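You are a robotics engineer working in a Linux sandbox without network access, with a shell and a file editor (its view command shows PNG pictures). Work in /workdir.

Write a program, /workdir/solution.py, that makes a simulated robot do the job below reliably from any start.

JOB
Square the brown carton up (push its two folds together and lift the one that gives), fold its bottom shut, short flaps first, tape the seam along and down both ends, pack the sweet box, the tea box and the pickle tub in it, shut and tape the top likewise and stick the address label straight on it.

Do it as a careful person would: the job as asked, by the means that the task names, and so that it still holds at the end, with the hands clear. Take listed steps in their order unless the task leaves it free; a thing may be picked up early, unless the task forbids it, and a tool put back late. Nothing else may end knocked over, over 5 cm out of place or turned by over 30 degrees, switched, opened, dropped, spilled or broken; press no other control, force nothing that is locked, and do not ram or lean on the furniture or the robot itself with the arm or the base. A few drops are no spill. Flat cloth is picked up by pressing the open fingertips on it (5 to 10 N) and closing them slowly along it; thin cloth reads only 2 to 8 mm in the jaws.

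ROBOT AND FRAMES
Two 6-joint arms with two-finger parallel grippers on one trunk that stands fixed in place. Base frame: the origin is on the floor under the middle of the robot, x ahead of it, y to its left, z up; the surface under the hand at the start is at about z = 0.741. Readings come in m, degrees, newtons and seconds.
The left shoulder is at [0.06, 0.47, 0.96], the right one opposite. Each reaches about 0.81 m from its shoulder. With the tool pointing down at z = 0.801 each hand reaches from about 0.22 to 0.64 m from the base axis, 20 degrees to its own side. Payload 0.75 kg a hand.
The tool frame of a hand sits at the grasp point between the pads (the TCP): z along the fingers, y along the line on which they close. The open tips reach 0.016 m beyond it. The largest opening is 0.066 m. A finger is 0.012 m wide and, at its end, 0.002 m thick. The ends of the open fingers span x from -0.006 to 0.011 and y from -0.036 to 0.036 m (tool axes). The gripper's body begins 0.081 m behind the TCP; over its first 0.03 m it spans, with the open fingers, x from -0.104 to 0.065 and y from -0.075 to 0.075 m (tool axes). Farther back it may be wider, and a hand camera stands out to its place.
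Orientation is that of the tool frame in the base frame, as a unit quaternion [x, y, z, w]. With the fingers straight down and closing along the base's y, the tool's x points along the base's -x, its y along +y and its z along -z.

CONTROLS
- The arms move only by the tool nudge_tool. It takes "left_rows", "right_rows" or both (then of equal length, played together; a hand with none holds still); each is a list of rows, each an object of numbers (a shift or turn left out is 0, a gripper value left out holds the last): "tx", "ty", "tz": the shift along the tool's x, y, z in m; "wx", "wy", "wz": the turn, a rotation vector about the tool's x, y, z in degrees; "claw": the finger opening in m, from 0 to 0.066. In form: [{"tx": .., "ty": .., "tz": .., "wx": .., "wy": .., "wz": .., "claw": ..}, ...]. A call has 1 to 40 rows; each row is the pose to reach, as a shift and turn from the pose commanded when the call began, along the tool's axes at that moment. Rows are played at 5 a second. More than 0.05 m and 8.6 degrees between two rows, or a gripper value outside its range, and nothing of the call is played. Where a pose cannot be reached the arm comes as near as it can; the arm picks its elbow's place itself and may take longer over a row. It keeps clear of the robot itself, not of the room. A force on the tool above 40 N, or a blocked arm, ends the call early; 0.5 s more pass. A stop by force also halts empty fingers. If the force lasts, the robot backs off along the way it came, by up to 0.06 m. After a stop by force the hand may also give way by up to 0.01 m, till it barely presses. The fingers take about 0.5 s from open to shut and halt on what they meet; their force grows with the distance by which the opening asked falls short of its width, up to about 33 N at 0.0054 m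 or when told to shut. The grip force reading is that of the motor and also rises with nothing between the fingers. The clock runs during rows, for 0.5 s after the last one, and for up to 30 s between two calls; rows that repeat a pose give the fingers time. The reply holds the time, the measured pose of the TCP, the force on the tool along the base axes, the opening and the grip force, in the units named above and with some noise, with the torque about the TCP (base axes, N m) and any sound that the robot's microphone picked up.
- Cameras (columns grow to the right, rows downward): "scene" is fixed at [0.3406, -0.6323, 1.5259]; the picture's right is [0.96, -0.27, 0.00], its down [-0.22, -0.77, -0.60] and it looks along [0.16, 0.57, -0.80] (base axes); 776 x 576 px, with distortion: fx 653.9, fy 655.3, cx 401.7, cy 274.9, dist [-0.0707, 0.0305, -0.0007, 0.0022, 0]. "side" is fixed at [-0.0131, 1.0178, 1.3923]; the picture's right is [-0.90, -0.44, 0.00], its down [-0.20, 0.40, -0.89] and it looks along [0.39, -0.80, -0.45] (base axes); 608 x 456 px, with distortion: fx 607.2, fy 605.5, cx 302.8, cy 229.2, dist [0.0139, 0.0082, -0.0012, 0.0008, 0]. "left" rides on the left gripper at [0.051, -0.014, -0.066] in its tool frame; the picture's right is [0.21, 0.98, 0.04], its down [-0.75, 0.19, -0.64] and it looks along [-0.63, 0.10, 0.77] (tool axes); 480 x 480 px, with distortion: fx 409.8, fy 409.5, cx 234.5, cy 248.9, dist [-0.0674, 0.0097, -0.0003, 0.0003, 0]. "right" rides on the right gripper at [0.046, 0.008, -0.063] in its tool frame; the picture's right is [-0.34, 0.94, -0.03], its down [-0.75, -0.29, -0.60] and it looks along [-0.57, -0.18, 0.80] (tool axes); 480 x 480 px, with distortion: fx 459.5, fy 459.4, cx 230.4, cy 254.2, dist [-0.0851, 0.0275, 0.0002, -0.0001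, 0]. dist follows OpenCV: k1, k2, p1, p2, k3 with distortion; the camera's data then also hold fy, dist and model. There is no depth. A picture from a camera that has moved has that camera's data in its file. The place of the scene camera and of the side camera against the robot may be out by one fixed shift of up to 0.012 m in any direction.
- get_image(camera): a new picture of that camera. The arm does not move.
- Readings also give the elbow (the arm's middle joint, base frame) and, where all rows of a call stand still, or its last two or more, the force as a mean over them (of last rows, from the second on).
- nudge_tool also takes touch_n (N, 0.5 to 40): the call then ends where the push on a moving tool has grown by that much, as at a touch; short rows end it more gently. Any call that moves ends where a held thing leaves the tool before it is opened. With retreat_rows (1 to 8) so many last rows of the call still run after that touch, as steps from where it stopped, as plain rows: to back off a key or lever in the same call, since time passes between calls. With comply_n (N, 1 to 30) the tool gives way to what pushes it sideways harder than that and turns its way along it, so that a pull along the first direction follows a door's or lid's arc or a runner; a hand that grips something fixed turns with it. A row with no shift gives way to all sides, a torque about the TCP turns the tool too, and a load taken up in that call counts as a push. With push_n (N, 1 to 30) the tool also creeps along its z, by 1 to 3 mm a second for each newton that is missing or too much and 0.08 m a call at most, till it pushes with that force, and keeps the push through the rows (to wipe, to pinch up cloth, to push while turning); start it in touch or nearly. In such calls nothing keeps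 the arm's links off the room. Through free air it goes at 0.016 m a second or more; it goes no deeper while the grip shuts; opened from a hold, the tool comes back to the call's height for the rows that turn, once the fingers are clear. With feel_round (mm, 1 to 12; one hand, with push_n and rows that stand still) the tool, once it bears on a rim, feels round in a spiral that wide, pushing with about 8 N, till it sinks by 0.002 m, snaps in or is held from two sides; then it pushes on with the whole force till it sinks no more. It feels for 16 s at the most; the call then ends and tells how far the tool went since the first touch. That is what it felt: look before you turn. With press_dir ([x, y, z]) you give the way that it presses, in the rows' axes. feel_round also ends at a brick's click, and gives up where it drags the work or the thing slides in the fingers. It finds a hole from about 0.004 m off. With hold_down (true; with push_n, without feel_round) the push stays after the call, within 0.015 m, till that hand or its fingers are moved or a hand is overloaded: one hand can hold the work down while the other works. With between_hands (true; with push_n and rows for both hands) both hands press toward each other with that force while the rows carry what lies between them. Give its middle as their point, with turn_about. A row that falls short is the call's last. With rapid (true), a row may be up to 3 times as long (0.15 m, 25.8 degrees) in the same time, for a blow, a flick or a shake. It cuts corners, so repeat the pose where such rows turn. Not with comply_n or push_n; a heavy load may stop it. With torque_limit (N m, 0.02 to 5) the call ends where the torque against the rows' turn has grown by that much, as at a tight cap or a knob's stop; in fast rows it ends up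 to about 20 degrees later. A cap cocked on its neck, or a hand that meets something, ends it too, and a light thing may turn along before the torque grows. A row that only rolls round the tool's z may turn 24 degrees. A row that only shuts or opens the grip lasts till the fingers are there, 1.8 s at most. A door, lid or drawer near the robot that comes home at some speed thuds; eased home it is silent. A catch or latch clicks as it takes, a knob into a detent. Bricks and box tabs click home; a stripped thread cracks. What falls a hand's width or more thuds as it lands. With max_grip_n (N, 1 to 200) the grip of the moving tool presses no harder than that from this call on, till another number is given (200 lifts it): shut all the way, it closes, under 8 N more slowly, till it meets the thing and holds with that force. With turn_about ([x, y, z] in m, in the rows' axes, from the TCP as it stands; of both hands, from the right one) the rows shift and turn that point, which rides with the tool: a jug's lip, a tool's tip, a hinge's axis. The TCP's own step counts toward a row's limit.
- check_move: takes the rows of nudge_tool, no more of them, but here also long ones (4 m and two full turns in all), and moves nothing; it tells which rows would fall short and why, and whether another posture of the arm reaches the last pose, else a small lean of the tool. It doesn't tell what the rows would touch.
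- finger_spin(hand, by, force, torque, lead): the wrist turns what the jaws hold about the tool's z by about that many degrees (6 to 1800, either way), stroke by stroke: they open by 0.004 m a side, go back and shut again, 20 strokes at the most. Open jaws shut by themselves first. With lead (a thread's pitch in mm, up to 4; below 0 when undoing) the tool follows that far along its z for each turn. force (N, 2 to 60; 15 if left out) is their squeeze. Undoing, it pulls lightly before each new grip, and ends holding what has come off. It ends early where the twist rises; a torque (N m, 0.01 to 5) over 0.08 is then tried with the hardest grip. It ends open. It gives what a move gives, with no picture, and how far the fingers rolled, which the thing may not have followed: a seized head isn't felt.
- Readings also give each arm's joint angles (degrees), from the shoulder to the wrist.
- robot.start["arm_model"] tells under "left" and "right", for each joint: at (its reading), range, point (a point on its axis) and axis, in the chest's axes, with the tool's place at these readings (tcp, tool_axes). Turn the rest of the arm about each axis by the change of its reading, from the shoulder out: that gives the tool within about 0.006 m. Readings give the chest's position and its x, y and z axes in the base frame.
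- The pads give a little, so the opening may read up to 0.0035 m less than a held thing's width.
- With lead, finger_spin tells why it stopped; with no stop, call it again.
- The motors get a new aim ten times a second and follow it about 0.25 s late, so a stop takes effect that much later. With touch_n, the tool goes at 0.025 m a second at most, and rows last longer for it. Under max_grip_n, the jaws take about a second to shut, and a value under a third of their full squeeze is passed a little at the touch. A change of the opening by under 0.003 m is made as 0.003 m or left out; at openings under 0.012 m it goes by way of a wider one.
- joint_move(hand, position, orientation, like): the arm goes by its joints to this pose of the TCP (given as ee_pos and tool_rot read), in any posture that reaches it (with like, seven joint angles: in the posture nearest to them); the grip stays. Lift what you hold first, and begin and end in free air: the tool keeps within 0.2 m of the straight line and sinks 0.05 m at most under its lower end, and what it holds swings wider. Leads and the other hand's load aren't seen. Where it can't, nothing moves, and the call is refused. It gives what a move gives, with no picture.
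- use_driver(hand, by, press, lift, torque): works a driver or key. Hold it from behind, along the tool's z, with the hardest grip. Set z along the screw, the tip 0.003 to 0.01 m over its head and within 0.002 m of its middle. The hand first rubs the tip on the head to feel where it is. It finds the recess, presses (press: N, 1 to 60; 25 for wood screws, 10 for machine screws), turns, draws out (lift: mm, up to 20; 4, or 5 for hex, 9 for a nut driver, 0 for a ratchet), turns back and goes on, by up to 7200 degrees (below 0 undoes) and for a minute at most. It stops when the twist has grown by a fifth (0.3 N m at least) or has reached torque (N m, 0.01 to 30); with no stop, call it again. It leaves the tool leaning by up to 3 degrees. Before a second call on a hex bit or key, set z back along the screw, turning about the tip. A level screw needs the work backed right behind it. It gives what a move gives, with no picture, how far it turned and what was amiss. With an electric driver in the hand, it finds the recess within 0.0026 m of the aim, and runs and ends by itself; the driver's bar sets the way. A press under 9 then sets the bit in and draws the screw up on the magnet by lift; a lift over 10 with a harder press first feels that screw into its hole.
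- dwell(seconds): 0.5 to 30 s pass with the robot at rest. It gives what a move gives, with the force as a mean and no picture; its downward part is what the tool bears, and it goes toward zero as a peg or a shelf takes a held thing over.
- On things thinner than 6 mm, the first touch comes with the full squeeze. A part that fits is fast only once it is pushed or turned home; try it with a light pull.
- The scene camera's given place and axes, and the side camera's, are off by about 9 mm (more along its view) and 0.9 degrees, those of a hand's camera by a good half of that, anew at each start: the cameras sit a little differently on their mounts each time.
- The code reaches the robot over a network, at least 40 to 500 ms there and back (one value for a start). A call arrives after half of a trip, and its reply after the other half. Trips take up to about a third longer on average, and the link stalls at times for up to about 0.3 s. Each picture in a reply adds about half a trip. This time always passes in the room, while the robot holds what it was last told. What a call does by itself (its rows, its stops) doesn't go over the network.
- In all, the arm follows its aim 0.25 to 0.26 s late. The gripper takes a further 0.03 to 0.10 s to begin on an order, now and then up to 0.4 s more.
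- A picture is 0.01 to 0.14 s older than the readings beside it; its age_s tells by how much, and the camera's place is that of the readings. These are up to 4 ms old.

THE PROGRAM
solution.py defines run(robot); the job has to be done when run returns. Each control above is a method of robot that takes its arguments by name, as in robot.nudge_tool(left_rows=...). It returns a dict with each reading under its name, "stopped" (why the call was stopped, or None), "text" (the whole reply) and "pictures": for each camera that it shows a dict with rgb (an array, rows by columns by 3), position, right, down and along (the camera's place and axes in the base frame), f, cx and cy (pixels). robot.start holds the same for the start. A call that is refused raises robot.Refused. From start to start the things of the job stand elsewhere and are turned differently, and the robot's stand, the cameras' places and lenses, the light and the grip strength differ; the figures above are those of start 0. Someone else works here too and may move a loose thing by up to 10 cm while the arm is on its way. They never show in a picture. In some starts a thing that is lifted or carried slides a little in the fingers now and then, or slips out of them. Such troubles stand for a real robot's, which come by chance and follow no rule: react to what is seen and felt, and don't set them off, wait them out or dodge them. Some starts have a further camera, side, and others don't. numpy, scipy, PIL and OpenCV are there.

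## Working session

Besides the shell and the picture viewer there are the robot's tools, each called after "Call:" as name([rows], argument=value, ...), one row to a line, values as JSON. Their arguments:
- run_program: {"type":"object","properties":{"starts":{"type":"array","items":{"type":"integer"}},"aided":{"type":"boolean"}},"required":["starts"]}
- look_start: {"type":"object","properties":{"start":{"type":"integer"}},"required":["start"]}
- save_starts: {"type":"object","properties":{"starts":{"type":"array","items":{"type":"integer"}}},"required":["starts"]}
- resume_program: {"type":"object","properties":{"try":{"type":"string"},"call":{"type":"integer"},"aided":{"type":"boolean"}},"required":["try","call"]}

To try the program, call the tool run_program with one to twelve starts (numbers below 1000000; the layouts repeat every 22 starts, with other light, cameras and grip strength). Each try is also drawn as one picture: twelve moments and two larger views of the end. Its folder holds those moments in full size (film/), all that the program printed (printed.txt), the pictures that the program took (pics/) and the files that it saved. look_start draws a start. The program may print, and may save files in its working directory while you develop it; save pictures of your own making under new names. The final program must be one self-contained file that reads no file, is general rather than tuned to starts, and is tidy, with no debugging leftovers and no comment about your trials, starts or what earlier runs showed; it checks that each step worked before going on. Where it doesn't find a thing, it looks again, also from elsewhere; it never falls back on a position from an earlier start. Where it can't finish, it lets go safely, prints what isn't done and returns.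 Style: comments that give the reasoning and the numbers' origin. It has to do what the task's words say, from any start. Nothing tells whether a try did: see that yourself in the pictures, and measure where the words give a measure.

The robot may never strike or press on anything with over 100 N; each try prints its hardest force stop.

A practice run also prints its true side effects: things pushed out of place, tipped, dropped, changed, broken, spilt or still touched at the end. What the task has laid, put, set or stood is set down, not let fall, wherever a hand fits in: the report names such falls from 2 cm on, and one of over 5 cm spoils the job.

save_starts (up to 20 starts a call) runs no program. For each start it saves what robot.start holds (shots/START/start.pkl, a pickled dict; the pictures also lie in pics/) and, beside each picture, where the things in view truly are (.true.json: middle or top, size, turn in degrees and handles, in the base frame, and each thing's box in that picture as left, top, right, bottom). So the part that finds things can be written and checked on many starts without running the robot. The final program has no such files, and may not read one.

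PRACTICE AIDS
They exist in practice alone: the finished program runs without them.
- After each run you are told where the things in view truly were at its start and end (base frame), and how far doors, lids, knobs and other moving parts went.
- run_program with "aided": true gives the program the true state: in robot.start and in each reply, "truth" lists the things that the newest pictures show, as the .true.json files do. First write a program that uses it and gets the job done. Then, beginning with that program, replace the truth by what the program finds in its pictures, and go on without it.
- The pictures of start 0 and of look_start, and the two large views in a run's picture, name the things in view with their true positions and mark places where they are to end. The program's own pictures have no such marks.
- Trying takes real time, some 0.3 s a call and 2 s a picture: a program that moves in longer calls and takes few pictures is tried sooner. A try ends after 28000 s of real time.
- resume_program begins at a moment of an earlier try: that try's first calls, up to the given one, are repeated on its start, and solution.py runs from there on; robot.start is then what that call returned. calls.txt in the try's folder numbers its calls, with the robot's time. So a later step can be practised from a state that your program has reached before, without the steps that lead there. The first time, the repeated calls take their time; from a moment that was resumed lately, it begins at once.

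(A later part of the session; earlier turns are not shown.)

```bash
cd /workdir && wc -l src/*.py exp/full.py && cat mk.sh
```

```text
   292 src/a_geom.py
   317 src/b_arm.py
   122 src/bot1.py
   162 src/c_things.py
    16 src/cal0.py
   290 src/d_sight.py
   127 src/dbg.py
   252 src/e_find.py
   346 src/f_moves.py
    99 src/g_plan.py
   402 src/h_job.py
    43 src/kin.py
    55 exp/full.py
  2523 total
cat src/[a-z]_*.py src/dbg.py exp/$1.py > solution.py
[ -n "$4" ] && echo "PRE='''$4'''" >> solution.py
if [ -n "$2" ]; then if [ -f runs/$2*/ck/$3.pkl ]; then cp runs/$2*/ck/$3.pkl resume.pkl; else cp runs/$2*/ck_$3.pkl resume.pkl && grep "CK $3 " runs/$2*/log.txt; fi; fi
python3 -m py_compile solution.py
```

```bash
cd /workdir && cat src/h_job.py
```

```text
# ======================================================================== the job

class Job:
    def __init__(self, robot):
        self.body = Body(robot)
        self.bench = Bench(self.body)
        self.plan = Plan(self.bench)
        self.left, self.right = self.body.arms

    def steps(self):
        """What is to be done, in order."""
        sweets, tea, tub = self.bench.goods
        return [('finding the things', self.bench.survey), ('planning where to work', self.plan.make), ('making room', self.clear),
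                ('opening the carton', self.open_carton), ('squaring it up', self.square), ('setting it in place', self.set_in_place),
                ('shutting the bottom', self.shut), ('taping the bottom', self.tape),
                ('turning the carton over', self.turn_over), ('spreading its top flaps', self.splay),
                ('packing the sweet box', lambda: self.pack(sweets, 1)), ('packing the tea box', lambda: self.pack(tea, -1)),
                ('packing the pickle tub', lambda: self.pack(tub, 0)), ('setting it in place', self.set_in_place),
                ('shutting the top', self.shut), ('taping the top', self.tape), ('sticking the label on', self.stick_label)]

    def can(self, move, ignored=()):
        with suppress(NoRoom):
            return self.body.choose(move, ignored, alone=True, enough=.006)

    def approach(self, thing, move):
        """Begin the move that `move()` gives for the thing's place. It may have been moved meanwhile, so look from there."""
        for _ in range(4):
            before, arm = thing.pose, getattr(self, move().hand)
            way, *rest = self.body.begin(move())
            if not self.bench.confirm(thing, self.bench.sight.picture(arm)):
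                self.bench.seek(thing, arm)
            elif norm(thing.pose.p - before.p) < .012:
                return [thing.pose @ before.inv() @ pose for pose in way], *rest
        raise Failed(f'the {thing.name} cannot be made out from close by')

    # -------------------------------------------------------------------- the goods

    def take(self, good, arm, dip):
        body = self.body
        (above, over, hold), = self.approach(good, lambda: taking(good, good.pose, arm.hand, dip))
        body.move(arm, over)
        body.settle(arm)
        if not body.move(arm, hold, step=.01) or arm.pose.p[2] > hold.p[2] + .008:
            raise Failed(f'the fingers came down on the {good.name}')
        width = body.grip(arm, 0., max_grip_n=GENTLE)
        if abs(width - good.size[1]) > .01:
            raise Failed(f'the jaws missed the {good.name}')
        good.size[:2] *= (width + .001) / good.size[1]
        arm.carry(good, good.boxes(good_hold(good, dip).inv()))
        del body.things[good.name]
        body.move(arm, [over, above])

    def set_down(self, arm, low):
        """Lower what the hand holds till it bears at the hand's pose `low`, and let go."""
        body = self.body
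        body.move(arm, lifted(low, .012), step=.014)
        body.settle(arm)
        if not body.move(arm, lifted(low, -.002), step=.005) or arm.width < .015:
            raise Failed(f'the {arm.holding.name} was not set down properly')
        arm.carry(False)
        body.grip(arm, min(arm.width + .02, OPEN), max_grip_n=200)

    def put_aside(self, good, arm, suits):
        """Move the good to a free spot that suits; False if this arm cannot."""
        bench, body = self.bench, self.body
        others = body.solids(without=['table', good.name])
        places = bench.table @ block(np.arange(.05, .4, .025), np.arange(-.5, -.05, .025), (0,))
        room = np.minimum(np.minimum(self.plan.keep_out.distance(places + .03 * UP), others.distance(places)), .085)
        places = places[np.argsort(.05 * np.linalg.norm(places - good.pose.p, axis=1) - room)]
        spots = [placed(p, azimuth(p - shoulder('left')) + turn) for p in places for turn in (0, 35, -35, 70)]
        spots = [spot for spot in spots if others.distance(skin_of(good.boxes(spot))).min() > .028
                 and (bench.table.inv() @ skin_of(good.boxes(spot)))[:, 0].min() > .01]
        for dip in filter(lambda dip: self.can(taking(good, good.pose, arm.hand, dip)), TAKING_DIPS):
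            for spot in filter(lambda spot: suits(good, spot) and self.can(taking(good, spot, arm.hand, dip)), spots):
                self.take(good, arm, dip)
                (above, over, low), = body.begin(taking(good, spot, arm.hand, dip))
                body.move(arm, over)
                self.set_down(arm, low)
                bench.enter(good, spot)
                body.move(arm, [over, above])
                arm.idle = True
                return True
        return False

    def clear(self):
        """Put the goods where they are out of the way and the left hand can take them for packing."""
        def ready(good, pose):
            return self.plan.keep_out.distance(skin_of(good.boxes(pose))).min() > (.012 if pose is good.pose else .02) and all(
                self.can(taking(good, pose, 'left', dip), CARD) for dip in (78, 66))

        def in_reach(good, pose):
            return self.can(taking(good, pose, 'left', TAKING_DIPS[1]))

        for _ in range(7):
            waiting = [good for good in self.bench.goods if not ready(good, good.pose)]
            if not (any(self.put_aside(good, self.left, ready) for good in waiting)
                    or any(self.put_aside(good, self.right, in_reach) for good in waiting if not in_reach(good, good.pose))):
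                return

    def pack(self, good, place):
        body, arm = self.body, self.left
        dip = body.choose(packing(self.bench.carton.lid, good, place))[2]
        self.take(good, arm, dip)
        (high, over, low), _ = body.begin(packing(self.bench.carton.lid, good, place, [dip]))
        body.move(arm, over, step=.018)
        self.set_down(arm, low)
        body.move(arm, [low.back(.025), over, high], step=.015)

    # -------------------------------------------------------------------- squaring up

    def drag(self):
        body, bench, flat = self.body, self.bench, self.bench.carton
        ways = {arm: body.begin(dragging(flat, self.plan.flat, arm.hand))[0] for arm in body.arms}
        body.move_both({arm: [way[1], arm.pressing(way[1], -10 * UP)] for arm, way in ways.items()}, step=.012)
        body.move_both({arm: [arm.pressing(b, 3 * unit(b.p - a.p + 1e-6) - 10 * UP) for a, b in zip(way[1:-2], way[2:-1])]
                        for arm, way in ways.items()}, step=.012)
        body.move_both({arm: way[-2:] for arm, way in ways.items()})
        bench.enter_carton(flat.at(sliding(flat, self.plan.flat)[-1]))
        bench.watch([self.right], .03)

    def squeeze(self, higher):
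        """Push the folds together and lift the right one.

        It gives only if the push passes between the two layers; 4 mm above or below, it clamps them
        shut. So the right hand first feels for the table, and takes its height from there.
        """
        body, left, right, flat = self.body, self.left, self.right, self.bench.carton
        along = flat.pose.R[:, 0]
        (_, before, *arc), tip = body.begin(popping(flat))
        (_, stop), = body.begin(stopping(flat))
        ground = lifted(before, self.bench.height - min((before @ corner)[2] for corner in (FRONT_TIP, REAR_TIP)))
        body.move_both({left: [lifted(stop, .008)], right: [lifted(ground, .008)]})
        body.settle(left, right)
        body.move_both({left: [left.pressing(stop, -10 * UP)], right: [right.pressing(ground, -8 * UP)]}, step=.008)
        higher += np.clip(right.pose.p[2] - ground.p[2], -.004, .005)
        body.move(right, lifted(before, higher))
        body.creep(right, lifted(arc[0], higher).shifted(-.01 * along), 4)
        pushes = [push * unit(flat.edge(0) - pose @ tip) for pose, (_, push) in zip(arc, GIVING)]
        body.move_both({right: [right.pressing(lifted(pose, higher), push, tip) for pose, push in zip(arc, pushes)],
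                        left: [left.pressing(stop, -.6 * level(push) - 10 * UP) for push in pushes]}, step=.007)
        body.move_both({right: [right.pose, right.pose.shifted(.05 * along - .02 * UP)], left: [left.pose] * 2}, step=.01)
        body.move_both({right: [right.aim.shifted(.02 * along + .06 * UP)], left: [left.aim.shifted(.06 * UP - .015 * along)]})
        left.idle = right.idle = True

    def open_carton(self):
        bench = self.bench
        for higher in (0, .002, -.002, .004, 0):
            for _ in range(2):
                if not lies_at(bench.carton, self.plan.flat):
                    self.drag()
            self.squeeze(higher)
            if bench.watch(self.body.arms, .03, corners=(2, 40)).corner > 9:
                return
            bench.carton.corner = FLAT.corner
        raise Failed('the carton does not give')

    def square(self):
        """Stand the tube up, bend it past square since the creases spring back, and fold in a short flap that keeps it square."""
        body, bench, left, right, spot = self.body, self.bench, self.left, self.right, self.plan.bend
        way, hold = body.begin(raising(bench.carton, spot))
        body.move(right, way[1])
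        if body.grip(right, 0.) < .0015:
            raise Failed('the jaws missed the flap')
        body.move(right, way[2:7], rest=3)
        body.move(right, way[7], step=.008)
        bench.enter_carton(bent(spot, 33))
        _, manner = body.begin(bending(spot))
        for corners, gap in ((np.linspace(33, 168, 12), 0), (np.linspace(150, 75, 6), .025)):
            tubes = [bent(spot, corner) for corner in corners]
            body.move_both({left: [pushing_wall(tube, *manner, gap) for tube in tubes],
                            right: [tube.flap(BACK, BOTTOM) @ hold for tube in tubes]}, step=.015)
        body.move(left, left.aim.back(.04))
        body.move(right, lifted(bent(spot, 90).flap(BACK, BOTTOM) @ hold, -.006))
        tube = Carton(Pose(), 74.)
        bench.enter_carton(tube.at(lifted(bent(spot, 90).wall(BACK), -.006) @ tube.wall(BACK).inv()))
        tube = bench.watch([left], corners=(58, 90))
        square = tube.at(tube.wall(BACK) @ Carton(Pose(), 90.).wall(BACK).inv(), 90.)
        lid = placed(square.lid.p, azimuth(square.pose.R[:, 0]))
        way, = body.begin(creasing(lid))
        body.settle(left)
        body.move(left, [left.pressing(pose, .5 * folding_force(lid, -EX, f, .055)) for pose, f in zip(way[1:], FOLD)], step=.008)
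        body.move(left, way[-1].shifted(lid.R @ [-.07, 0, .07]))
        body.grip(right, .03)
        body.move(right, lifted(right.aim.back(.03), .012))
        bench.enter_carton(square)
        bench.watch(body.arms, corners=(76, 92), flaps={(LEFT, BOTTOM): (0, 70)})

    def set_in_place(self):
        body, bench, carton = self.body, self.bench, self.bench.carton
        if carton.upper == BOTTOM:
            goal, arm, walls, lift = standing(self.plan.bottom, carton.corner), self.right, (FRONT, BACK), .014
        else:
            goal, arm, walls, lift = standing(self.plan.top, upper=TOP), self.left, (LEFT,), 0
        way, = body.begin(carrying(carton, goal, arm.hand, walls, lift))
        body.move(arm, way[1], step=.015)
        if body.grip(arm, 0.) < .0015:
            raise Failed('the jaws missed the flap')
        body.move(arm, way[2:5], step=.015, turn=6)
        body.grip(arm, .03)
        body.move(arm, way[5])
        bench.enter_carton(carton.at(goal.pose))

    # -------------------------------------------------------------------- shutting

    def watch_flaps(self, arms, *angles):
        """Look at the standing carton. Gives its lid and the angles of its upper flaps: near and far short, far and near long.

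        Each angle is given as a number where it is known, and else as the bounds within which to measure it.
        """
        carton = self.bench.carton
        angles = {carton.facing(carton.lid.R @ side): angle for side, angle in zip((-EX, EX, EY, -EY), angles)}
        carton.flaps.update({key: np.mean(angle) for key, angle in angles.items()})
        self.bench.enter_carton(carton)
        loose = carton.upper == BOTTOM and any(np.ptp(angle) for angle in angles.values())
        carton = self.bench.watch(arms, corners=(80, 96) if loose else (90, 90), flaps={key: a for key, a in angles.items() if np.ptp(a)})
        return carton.lid, [carton.flaps[key] for key in angles]

    def fold(self, arm, way, forces, hold, down, tip=TIP):
        """One hand folds a flap while the other, at `hold`, presses the carton down and takes up the sideways push."""
        other = self.body.other(arm)
        if not self.body.move_both({arm: [arm.pressing(pose, force, tip) for pose, force in zip(way, forces)],
                                    other: [other.pressing(hold, -down * UP - .75 * level(force)) for force in forces]}, step=.008):
            raise Failed('a flap does not fold')

    def shut(self):
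        """Short flaps first. The flaps spring back, so one hand always holds down what has been folded."""
        body, left, right = self.body, self.left, self.right
        upright, down = (-10, 10), 90
        long = upright if self.bench.carton.upper == BOTTOM else (-60, -20)
        lid, rests = self.watch_flaps(body.arms, (-10, 70), upright, long, long)

        far, near = body.begin(far_short(lid))[0], body.begin(near_short(lid))[0]
        stop = far[1].shifted(lid.R @ [.002, 0, -.036])
        body.move(right, [far[1].shifted(.012 * lid.R[:, 0]), stop.shifted(.006 * lid.R[:, 0])], step=.015)
        body.settle(left, right)
        self.fold(left, near[1:], [folding_force(lid, -EX, f, .052, rests[0]) * (f > rests[0]) for f in FOLD], stop, 0)
        body.move_both({left: [left.pressing(near[-1], -14 * UP)] * 2, right: [p.shifted(.006 * lid.R[:, 0]) for p in (stop, far[1])]}, step=.012)
        self.fold(right, far[1:-1], [folding_force(lid, EX, f, .065) for f in FOLD[:-1]], near[-1], 14, outer_tip(stop.R, lid.R[:, 0]))
        body.move(right, [right.pressing(lifted(far[-1], .003), -5 * UP), right.pressing(far[-1], -20 * UP)], step=.005)
        body.move(left, [lifted(near[-1], .015), near[-1].shifted(lid.R @ [-.09, 0, .03])])
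        lid, rests = self.watch_flaps([left], down, down, long, long)

        way, = body.begin(far_long(lid, rests[2]))
        hold = way[-1]
        self.fold(left, way[1:], [folding_force(lid, EY, f, out, rests[2]) for f, out in long_fold(rests[2])], right.pose, 14)
        body.move(left, left.pressing(hold, -14 * UP))
        body.move(right, [right.pose, right.pose.back(.12)])
        lid, rests = self.watch_flaps([right], down, down, down, long)

        way, = body.begin(near_long(lid, rests[3]))
        self.fold(right, way[1:], [folding_force(lid, -EY, f, out, rests[3]) for f, out in long_fold(rests[3])], hold, 14)
        body.move(right, right.pressing(way[-1], -14 * UP))

        # The left hand, tilted so that its free finger clears the near flap's edge, opens across the seam and holds both flaps.
        toward = np.sign(hold.R[:, 1] @ lid.R[:, 1])
        stages = [(0, 5), (0, 10)] + [(w, 10) for w in np.linspace(.012, .048, 6)] + [(.048, 10), (.048, 5), (.048, 0), (.048, 0)]
        rows = []
        for k, (opening, tilt) in enumerate(stages):
            tip = FRONT_TIP + EY * toward * opening / 2
            pose = with_tip(hold @ FRONT_TIP, rot(lid.R[:, 0], -tilt) @ hold.R, tip)
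            rows.append(left.pressing(pose, -14 * UP, tip) if k < 9 else left.pressing(pose, -22 * UP, FRONT_TIP))
        body.play({left: rows}, {left: [opening for opening, _ in stages]})
        body.move(right, [right.pose, right.pose.back(.08)])
        lid, _ = self.watch_flaps([right], down, down, down, down)
        tips = np.array([lid.inv() @ left.pose @ (FRONT_TIP + EY * side * left.width / 2) for side in (-1, 1)])
        if tips[:, 1].min() > -.004 or tips[:, 1].max() < .004 or np.abs(tips[:, 2]).max() > .012:
            raise Failed('the left hand does not hold both long flaps down')

    # -------------------------------------------------------------------- taping

    def take_gun(self):
        """Gives the way by which it was taken."""
        body, gun, right = self.body, self.bench.gun, self.right
        way, = self.approach(gun, lambda: taking_gun(gun))
        body.move(right, way[1:3], step=.018)
        body.settle(right)
        if not .017 < body.grip(right, 0.) < .027:
            raise Failed('the jaws missed the handle of the tape gun')
        right.carry(gun, gun.boxes(GUN_HOLD.inv()), (4., GUN_HOLD.inv() @ [.02, 0, .029]))
        del body.things[gun.name]
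        body.move(right, way[3], step=.015)
        return way

    def put_gun_back(self, way):
        body, right = self.body, self.right
        body.begin(Move('right', right.width, [(0, [way[3], way[2]])], touches=['table'], least=-.01))
        self.set_down(right, way[2])
        self.bench.enter(self.bench.gun, way[2] @ GUN_HOLD.inv())
        body.move(right, way[1::-1])

    def roll(self, *stations, step=.007):
        """Each station is the roller's x and z over the seam, the gun's slope, and the push along x and z. Gives where the roller is."""
        right, lid, roller = self.right, self.bench.carton.lid, GUN_HOLD.inv() @ ROLLER
        if not self.body.move(right, [right.pressing(rolling(lid, x, z, slope), lid.R @ [fx, 0, fz], roller)
                                      for x, z, slope, fx, fz in stations], step=step, turn=4):
            raise Failed('the tape gun was stopped')
        at = lid.inv() @ right.pose @ roller
        if norm(at[::2] - stations[-1][:2]) > .035:
            raise Failed('the tape gun has caught on something')
        return at

    def tape(self):
        """Up the far wall, along the seam, down the near wall; there the gun is tilted so that its blade cuts.

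        The tape takes hold under about 10 N, and unrolling it takes about 4 N.
        """
        body, left, right, lid, roll = self.body, self.left, self.right, self.bench.carton.lid, self.roll
        taken = self.take_gun()
        _, far, near = body.begin(taping(lid, self.bench.gun), .02, alone=True)
        body.settle(right)
        for push in (10, 13, 15):
            body.heard = ''
            roll((WALL, -TAIL, far, 0, 0), (WALL, -TAIL, far, -push, 0), step=.005)
            roll((WALL, -.006, far, -push, 4), step=.005)
            if 'rip' in body.heard:
                break
            roll((WALL + .015, -.006, far, 0, 0), (WALL + .015, -TAIL, far, 0, 0))
        else:
            raise Failed('the tape does not take hold')
        # The roller has to be clear of the edge before it goes on, or it would push the carton along.
        short = ROOF + .002 - roll((WALL, .002, far, -5, 4), (WALL - .002, ROOF + .005, 90, -2, 4))[2]
        over = ROOF + .005 + max(short, 0)
        roll((WALL - .002, over, 90, -2, 4), (END - .008, over, 85, -4, 2), (END - .016, ROOF, 85, -4, -7), (.04, ROOF, 85, -4, -8))
        # That much tape holds the flaps. The left hand makes way and holds the carton from the side.
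        roll((.04, ROOF, 85, 0, -10))
        body.move(left, [left.pose, left.pose.back(.08)], step=.015)
        (above, hold), = body.begin(steadying(lid), .015)
        body.move(left, [hold, left.pressing(hold, -18 * UP)], step=.01)
        roll((.03, ROOF, 85, -4, -8), (-.078, ROOF, 60, -4, -8), (-END, ROOF, 38, -4, -5))
        short = roll((-WALL, ROOF, 30, -4, 0), (-WALL - .004, .006, near, -3, -1))[0] + WALL
        over = WALL + .004 + max(short, 0)
        roll((-over, .006, near, -3, -1), (-over, -.008, near, 0, -4), (-WALL, -.014, near, 10, -2), (-WALL, .004 - TAIL, near, 10, -1), step=.005)
        body.heard = ''
        for higher, slope in ((.004, 46), (.004, 54), (.006, 60), (.013, 54), (.015, 64), (.02, 70)):
            roll((-WALL, higher - TAIL, slope, 10, -1))
            if 'snap' in body.heard:
                break
        else:
            raise Failed('the tape is not cut')
        roll((-WALL - .03, higher - TAIL, slope, 0, 0), (-WALL - .045, -.02, 50, 0, 0), step=.012)
        body.move(left, [hold, above])
        body.park(left)
        self.put_gun_back(taken)
        self.bench.watch(body.arms)

    # -------------------------------------------------------------------- turning over

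    def turn_over(self):
        body, bench = self.body, self.bench
        goal = standing(self.plan.fill, upper=TOP)
        plans = {arm: body.begin(turning(bench.carton, goal, arm.hand)) for arm in body.arms}
        body.move_both({arm: [way[1].shifted(-.006 * inward[0])] for arm, (way, inward) in plans.items()})
        body.settle(*body.arms)
        squeezing = {arm: [arm.pressing(pose, 10 * n) for pose, n in zip(way[1:], inward)] for arm, (way, inward) in plans.items()}
        body.move_both({arm: way[:1] for arm, way in squeezing.items()}, step=.004)
        body.move_both({arm: way[1:-1] for arm, way in squeezing.items()}, step=.012)
        body.move_both({arm: way[-1:] for arm, way in squeezing.items()}, step=.005)
        body.move_both({arm: [arm.pose, way[-1]] for arm, (way, _) in plans.items()}, step=.008)
        bench.enter_carton(goal)
        bench.watch(body.arms)

    def splay(self):
        """Bend both long flaps outward, each against the other, so that the gripper fits in."""
        body, lid = self.body, self.bench.carton.lid
        ways = {arm: body.begin(splaying(lid, arm.hand))[0] for arm in body.arms}
        body.move_both({arm: way[1:2] for arm, way in ways.items()})
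        body.move_both({arm: [arm.pressing(pose, folding_force(lid, EY * SIDE[arm.hand], min(f, 0), .058)) for pose, f in zip(way[1:], SPLAY)]
                        for arm, way in ways.items()}, step=.008)
        body.move_both({arm: [arm.pose, lifted(arm.pose, .09)] for arm in body.arms}, step=.012)
        self.watch_flaps(body.arms, 0, 0, (-70, -10), (-70, -10))

    # -------------------------------------------------------------------- the label

    def stick_label(self):
        body, bench, left, right, label = self.body, self.bench, self.left, self.right, self.bench.label
        lid = bench.carton.lid
        bench.seek(label, left)
        way, swerve, roll = body.begin(taking_label(label, 'left'), .02)
        body.settle(left)
        body.move(left, way[1], step=.008)
        body.settle(left)
        body.grip(left, 0.)
        body.move(left, way[2], step=.006)
        left.carry(label, [Box(way[1].inv() @ label.pose, (-.057, .057), (-.038, .038), label.size[2] + np.array([-.03, .005]))])
        body.move(left, lifted(way[2], .04), step=.012)
        way, = body.begin(laying_label(lid, 'left', swerve, roll), .015)
        body.settle(left)
        body.move(left, way[1:], step=.006)
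        left.carry(False)
        (above, press), = body.begin(pressing_lid(lid, 'right', .03, LABEL_SIDE, .03, (75, 68, 60, 52)), .015)
        body.move(right, [press, right.pressing(press, -10 * UP)], step=.008)
        body.move(left, lifted(way[-1], .006), claw=.012, rest=3)
        body.move(left, way[-1].shifted(lid.R @ [-.035, 0, .007]), step=.005)
        body.move(left, way[-1].shifted(lid.R @ [-.1, 0, .05]))
        body.park(left)
        for shift in (-.03, -.063):
            further = press.shifted(shift * lid.R[:, 0])
            body.move(right, [lifted(right.pose, .02), lifted(further, .02), further, right.pressing(further, -10 * UP)], step=.008, rest=2)
        body.move(right, [right.pose, lifted(right.pose, .04)])
        body.park(right)
```

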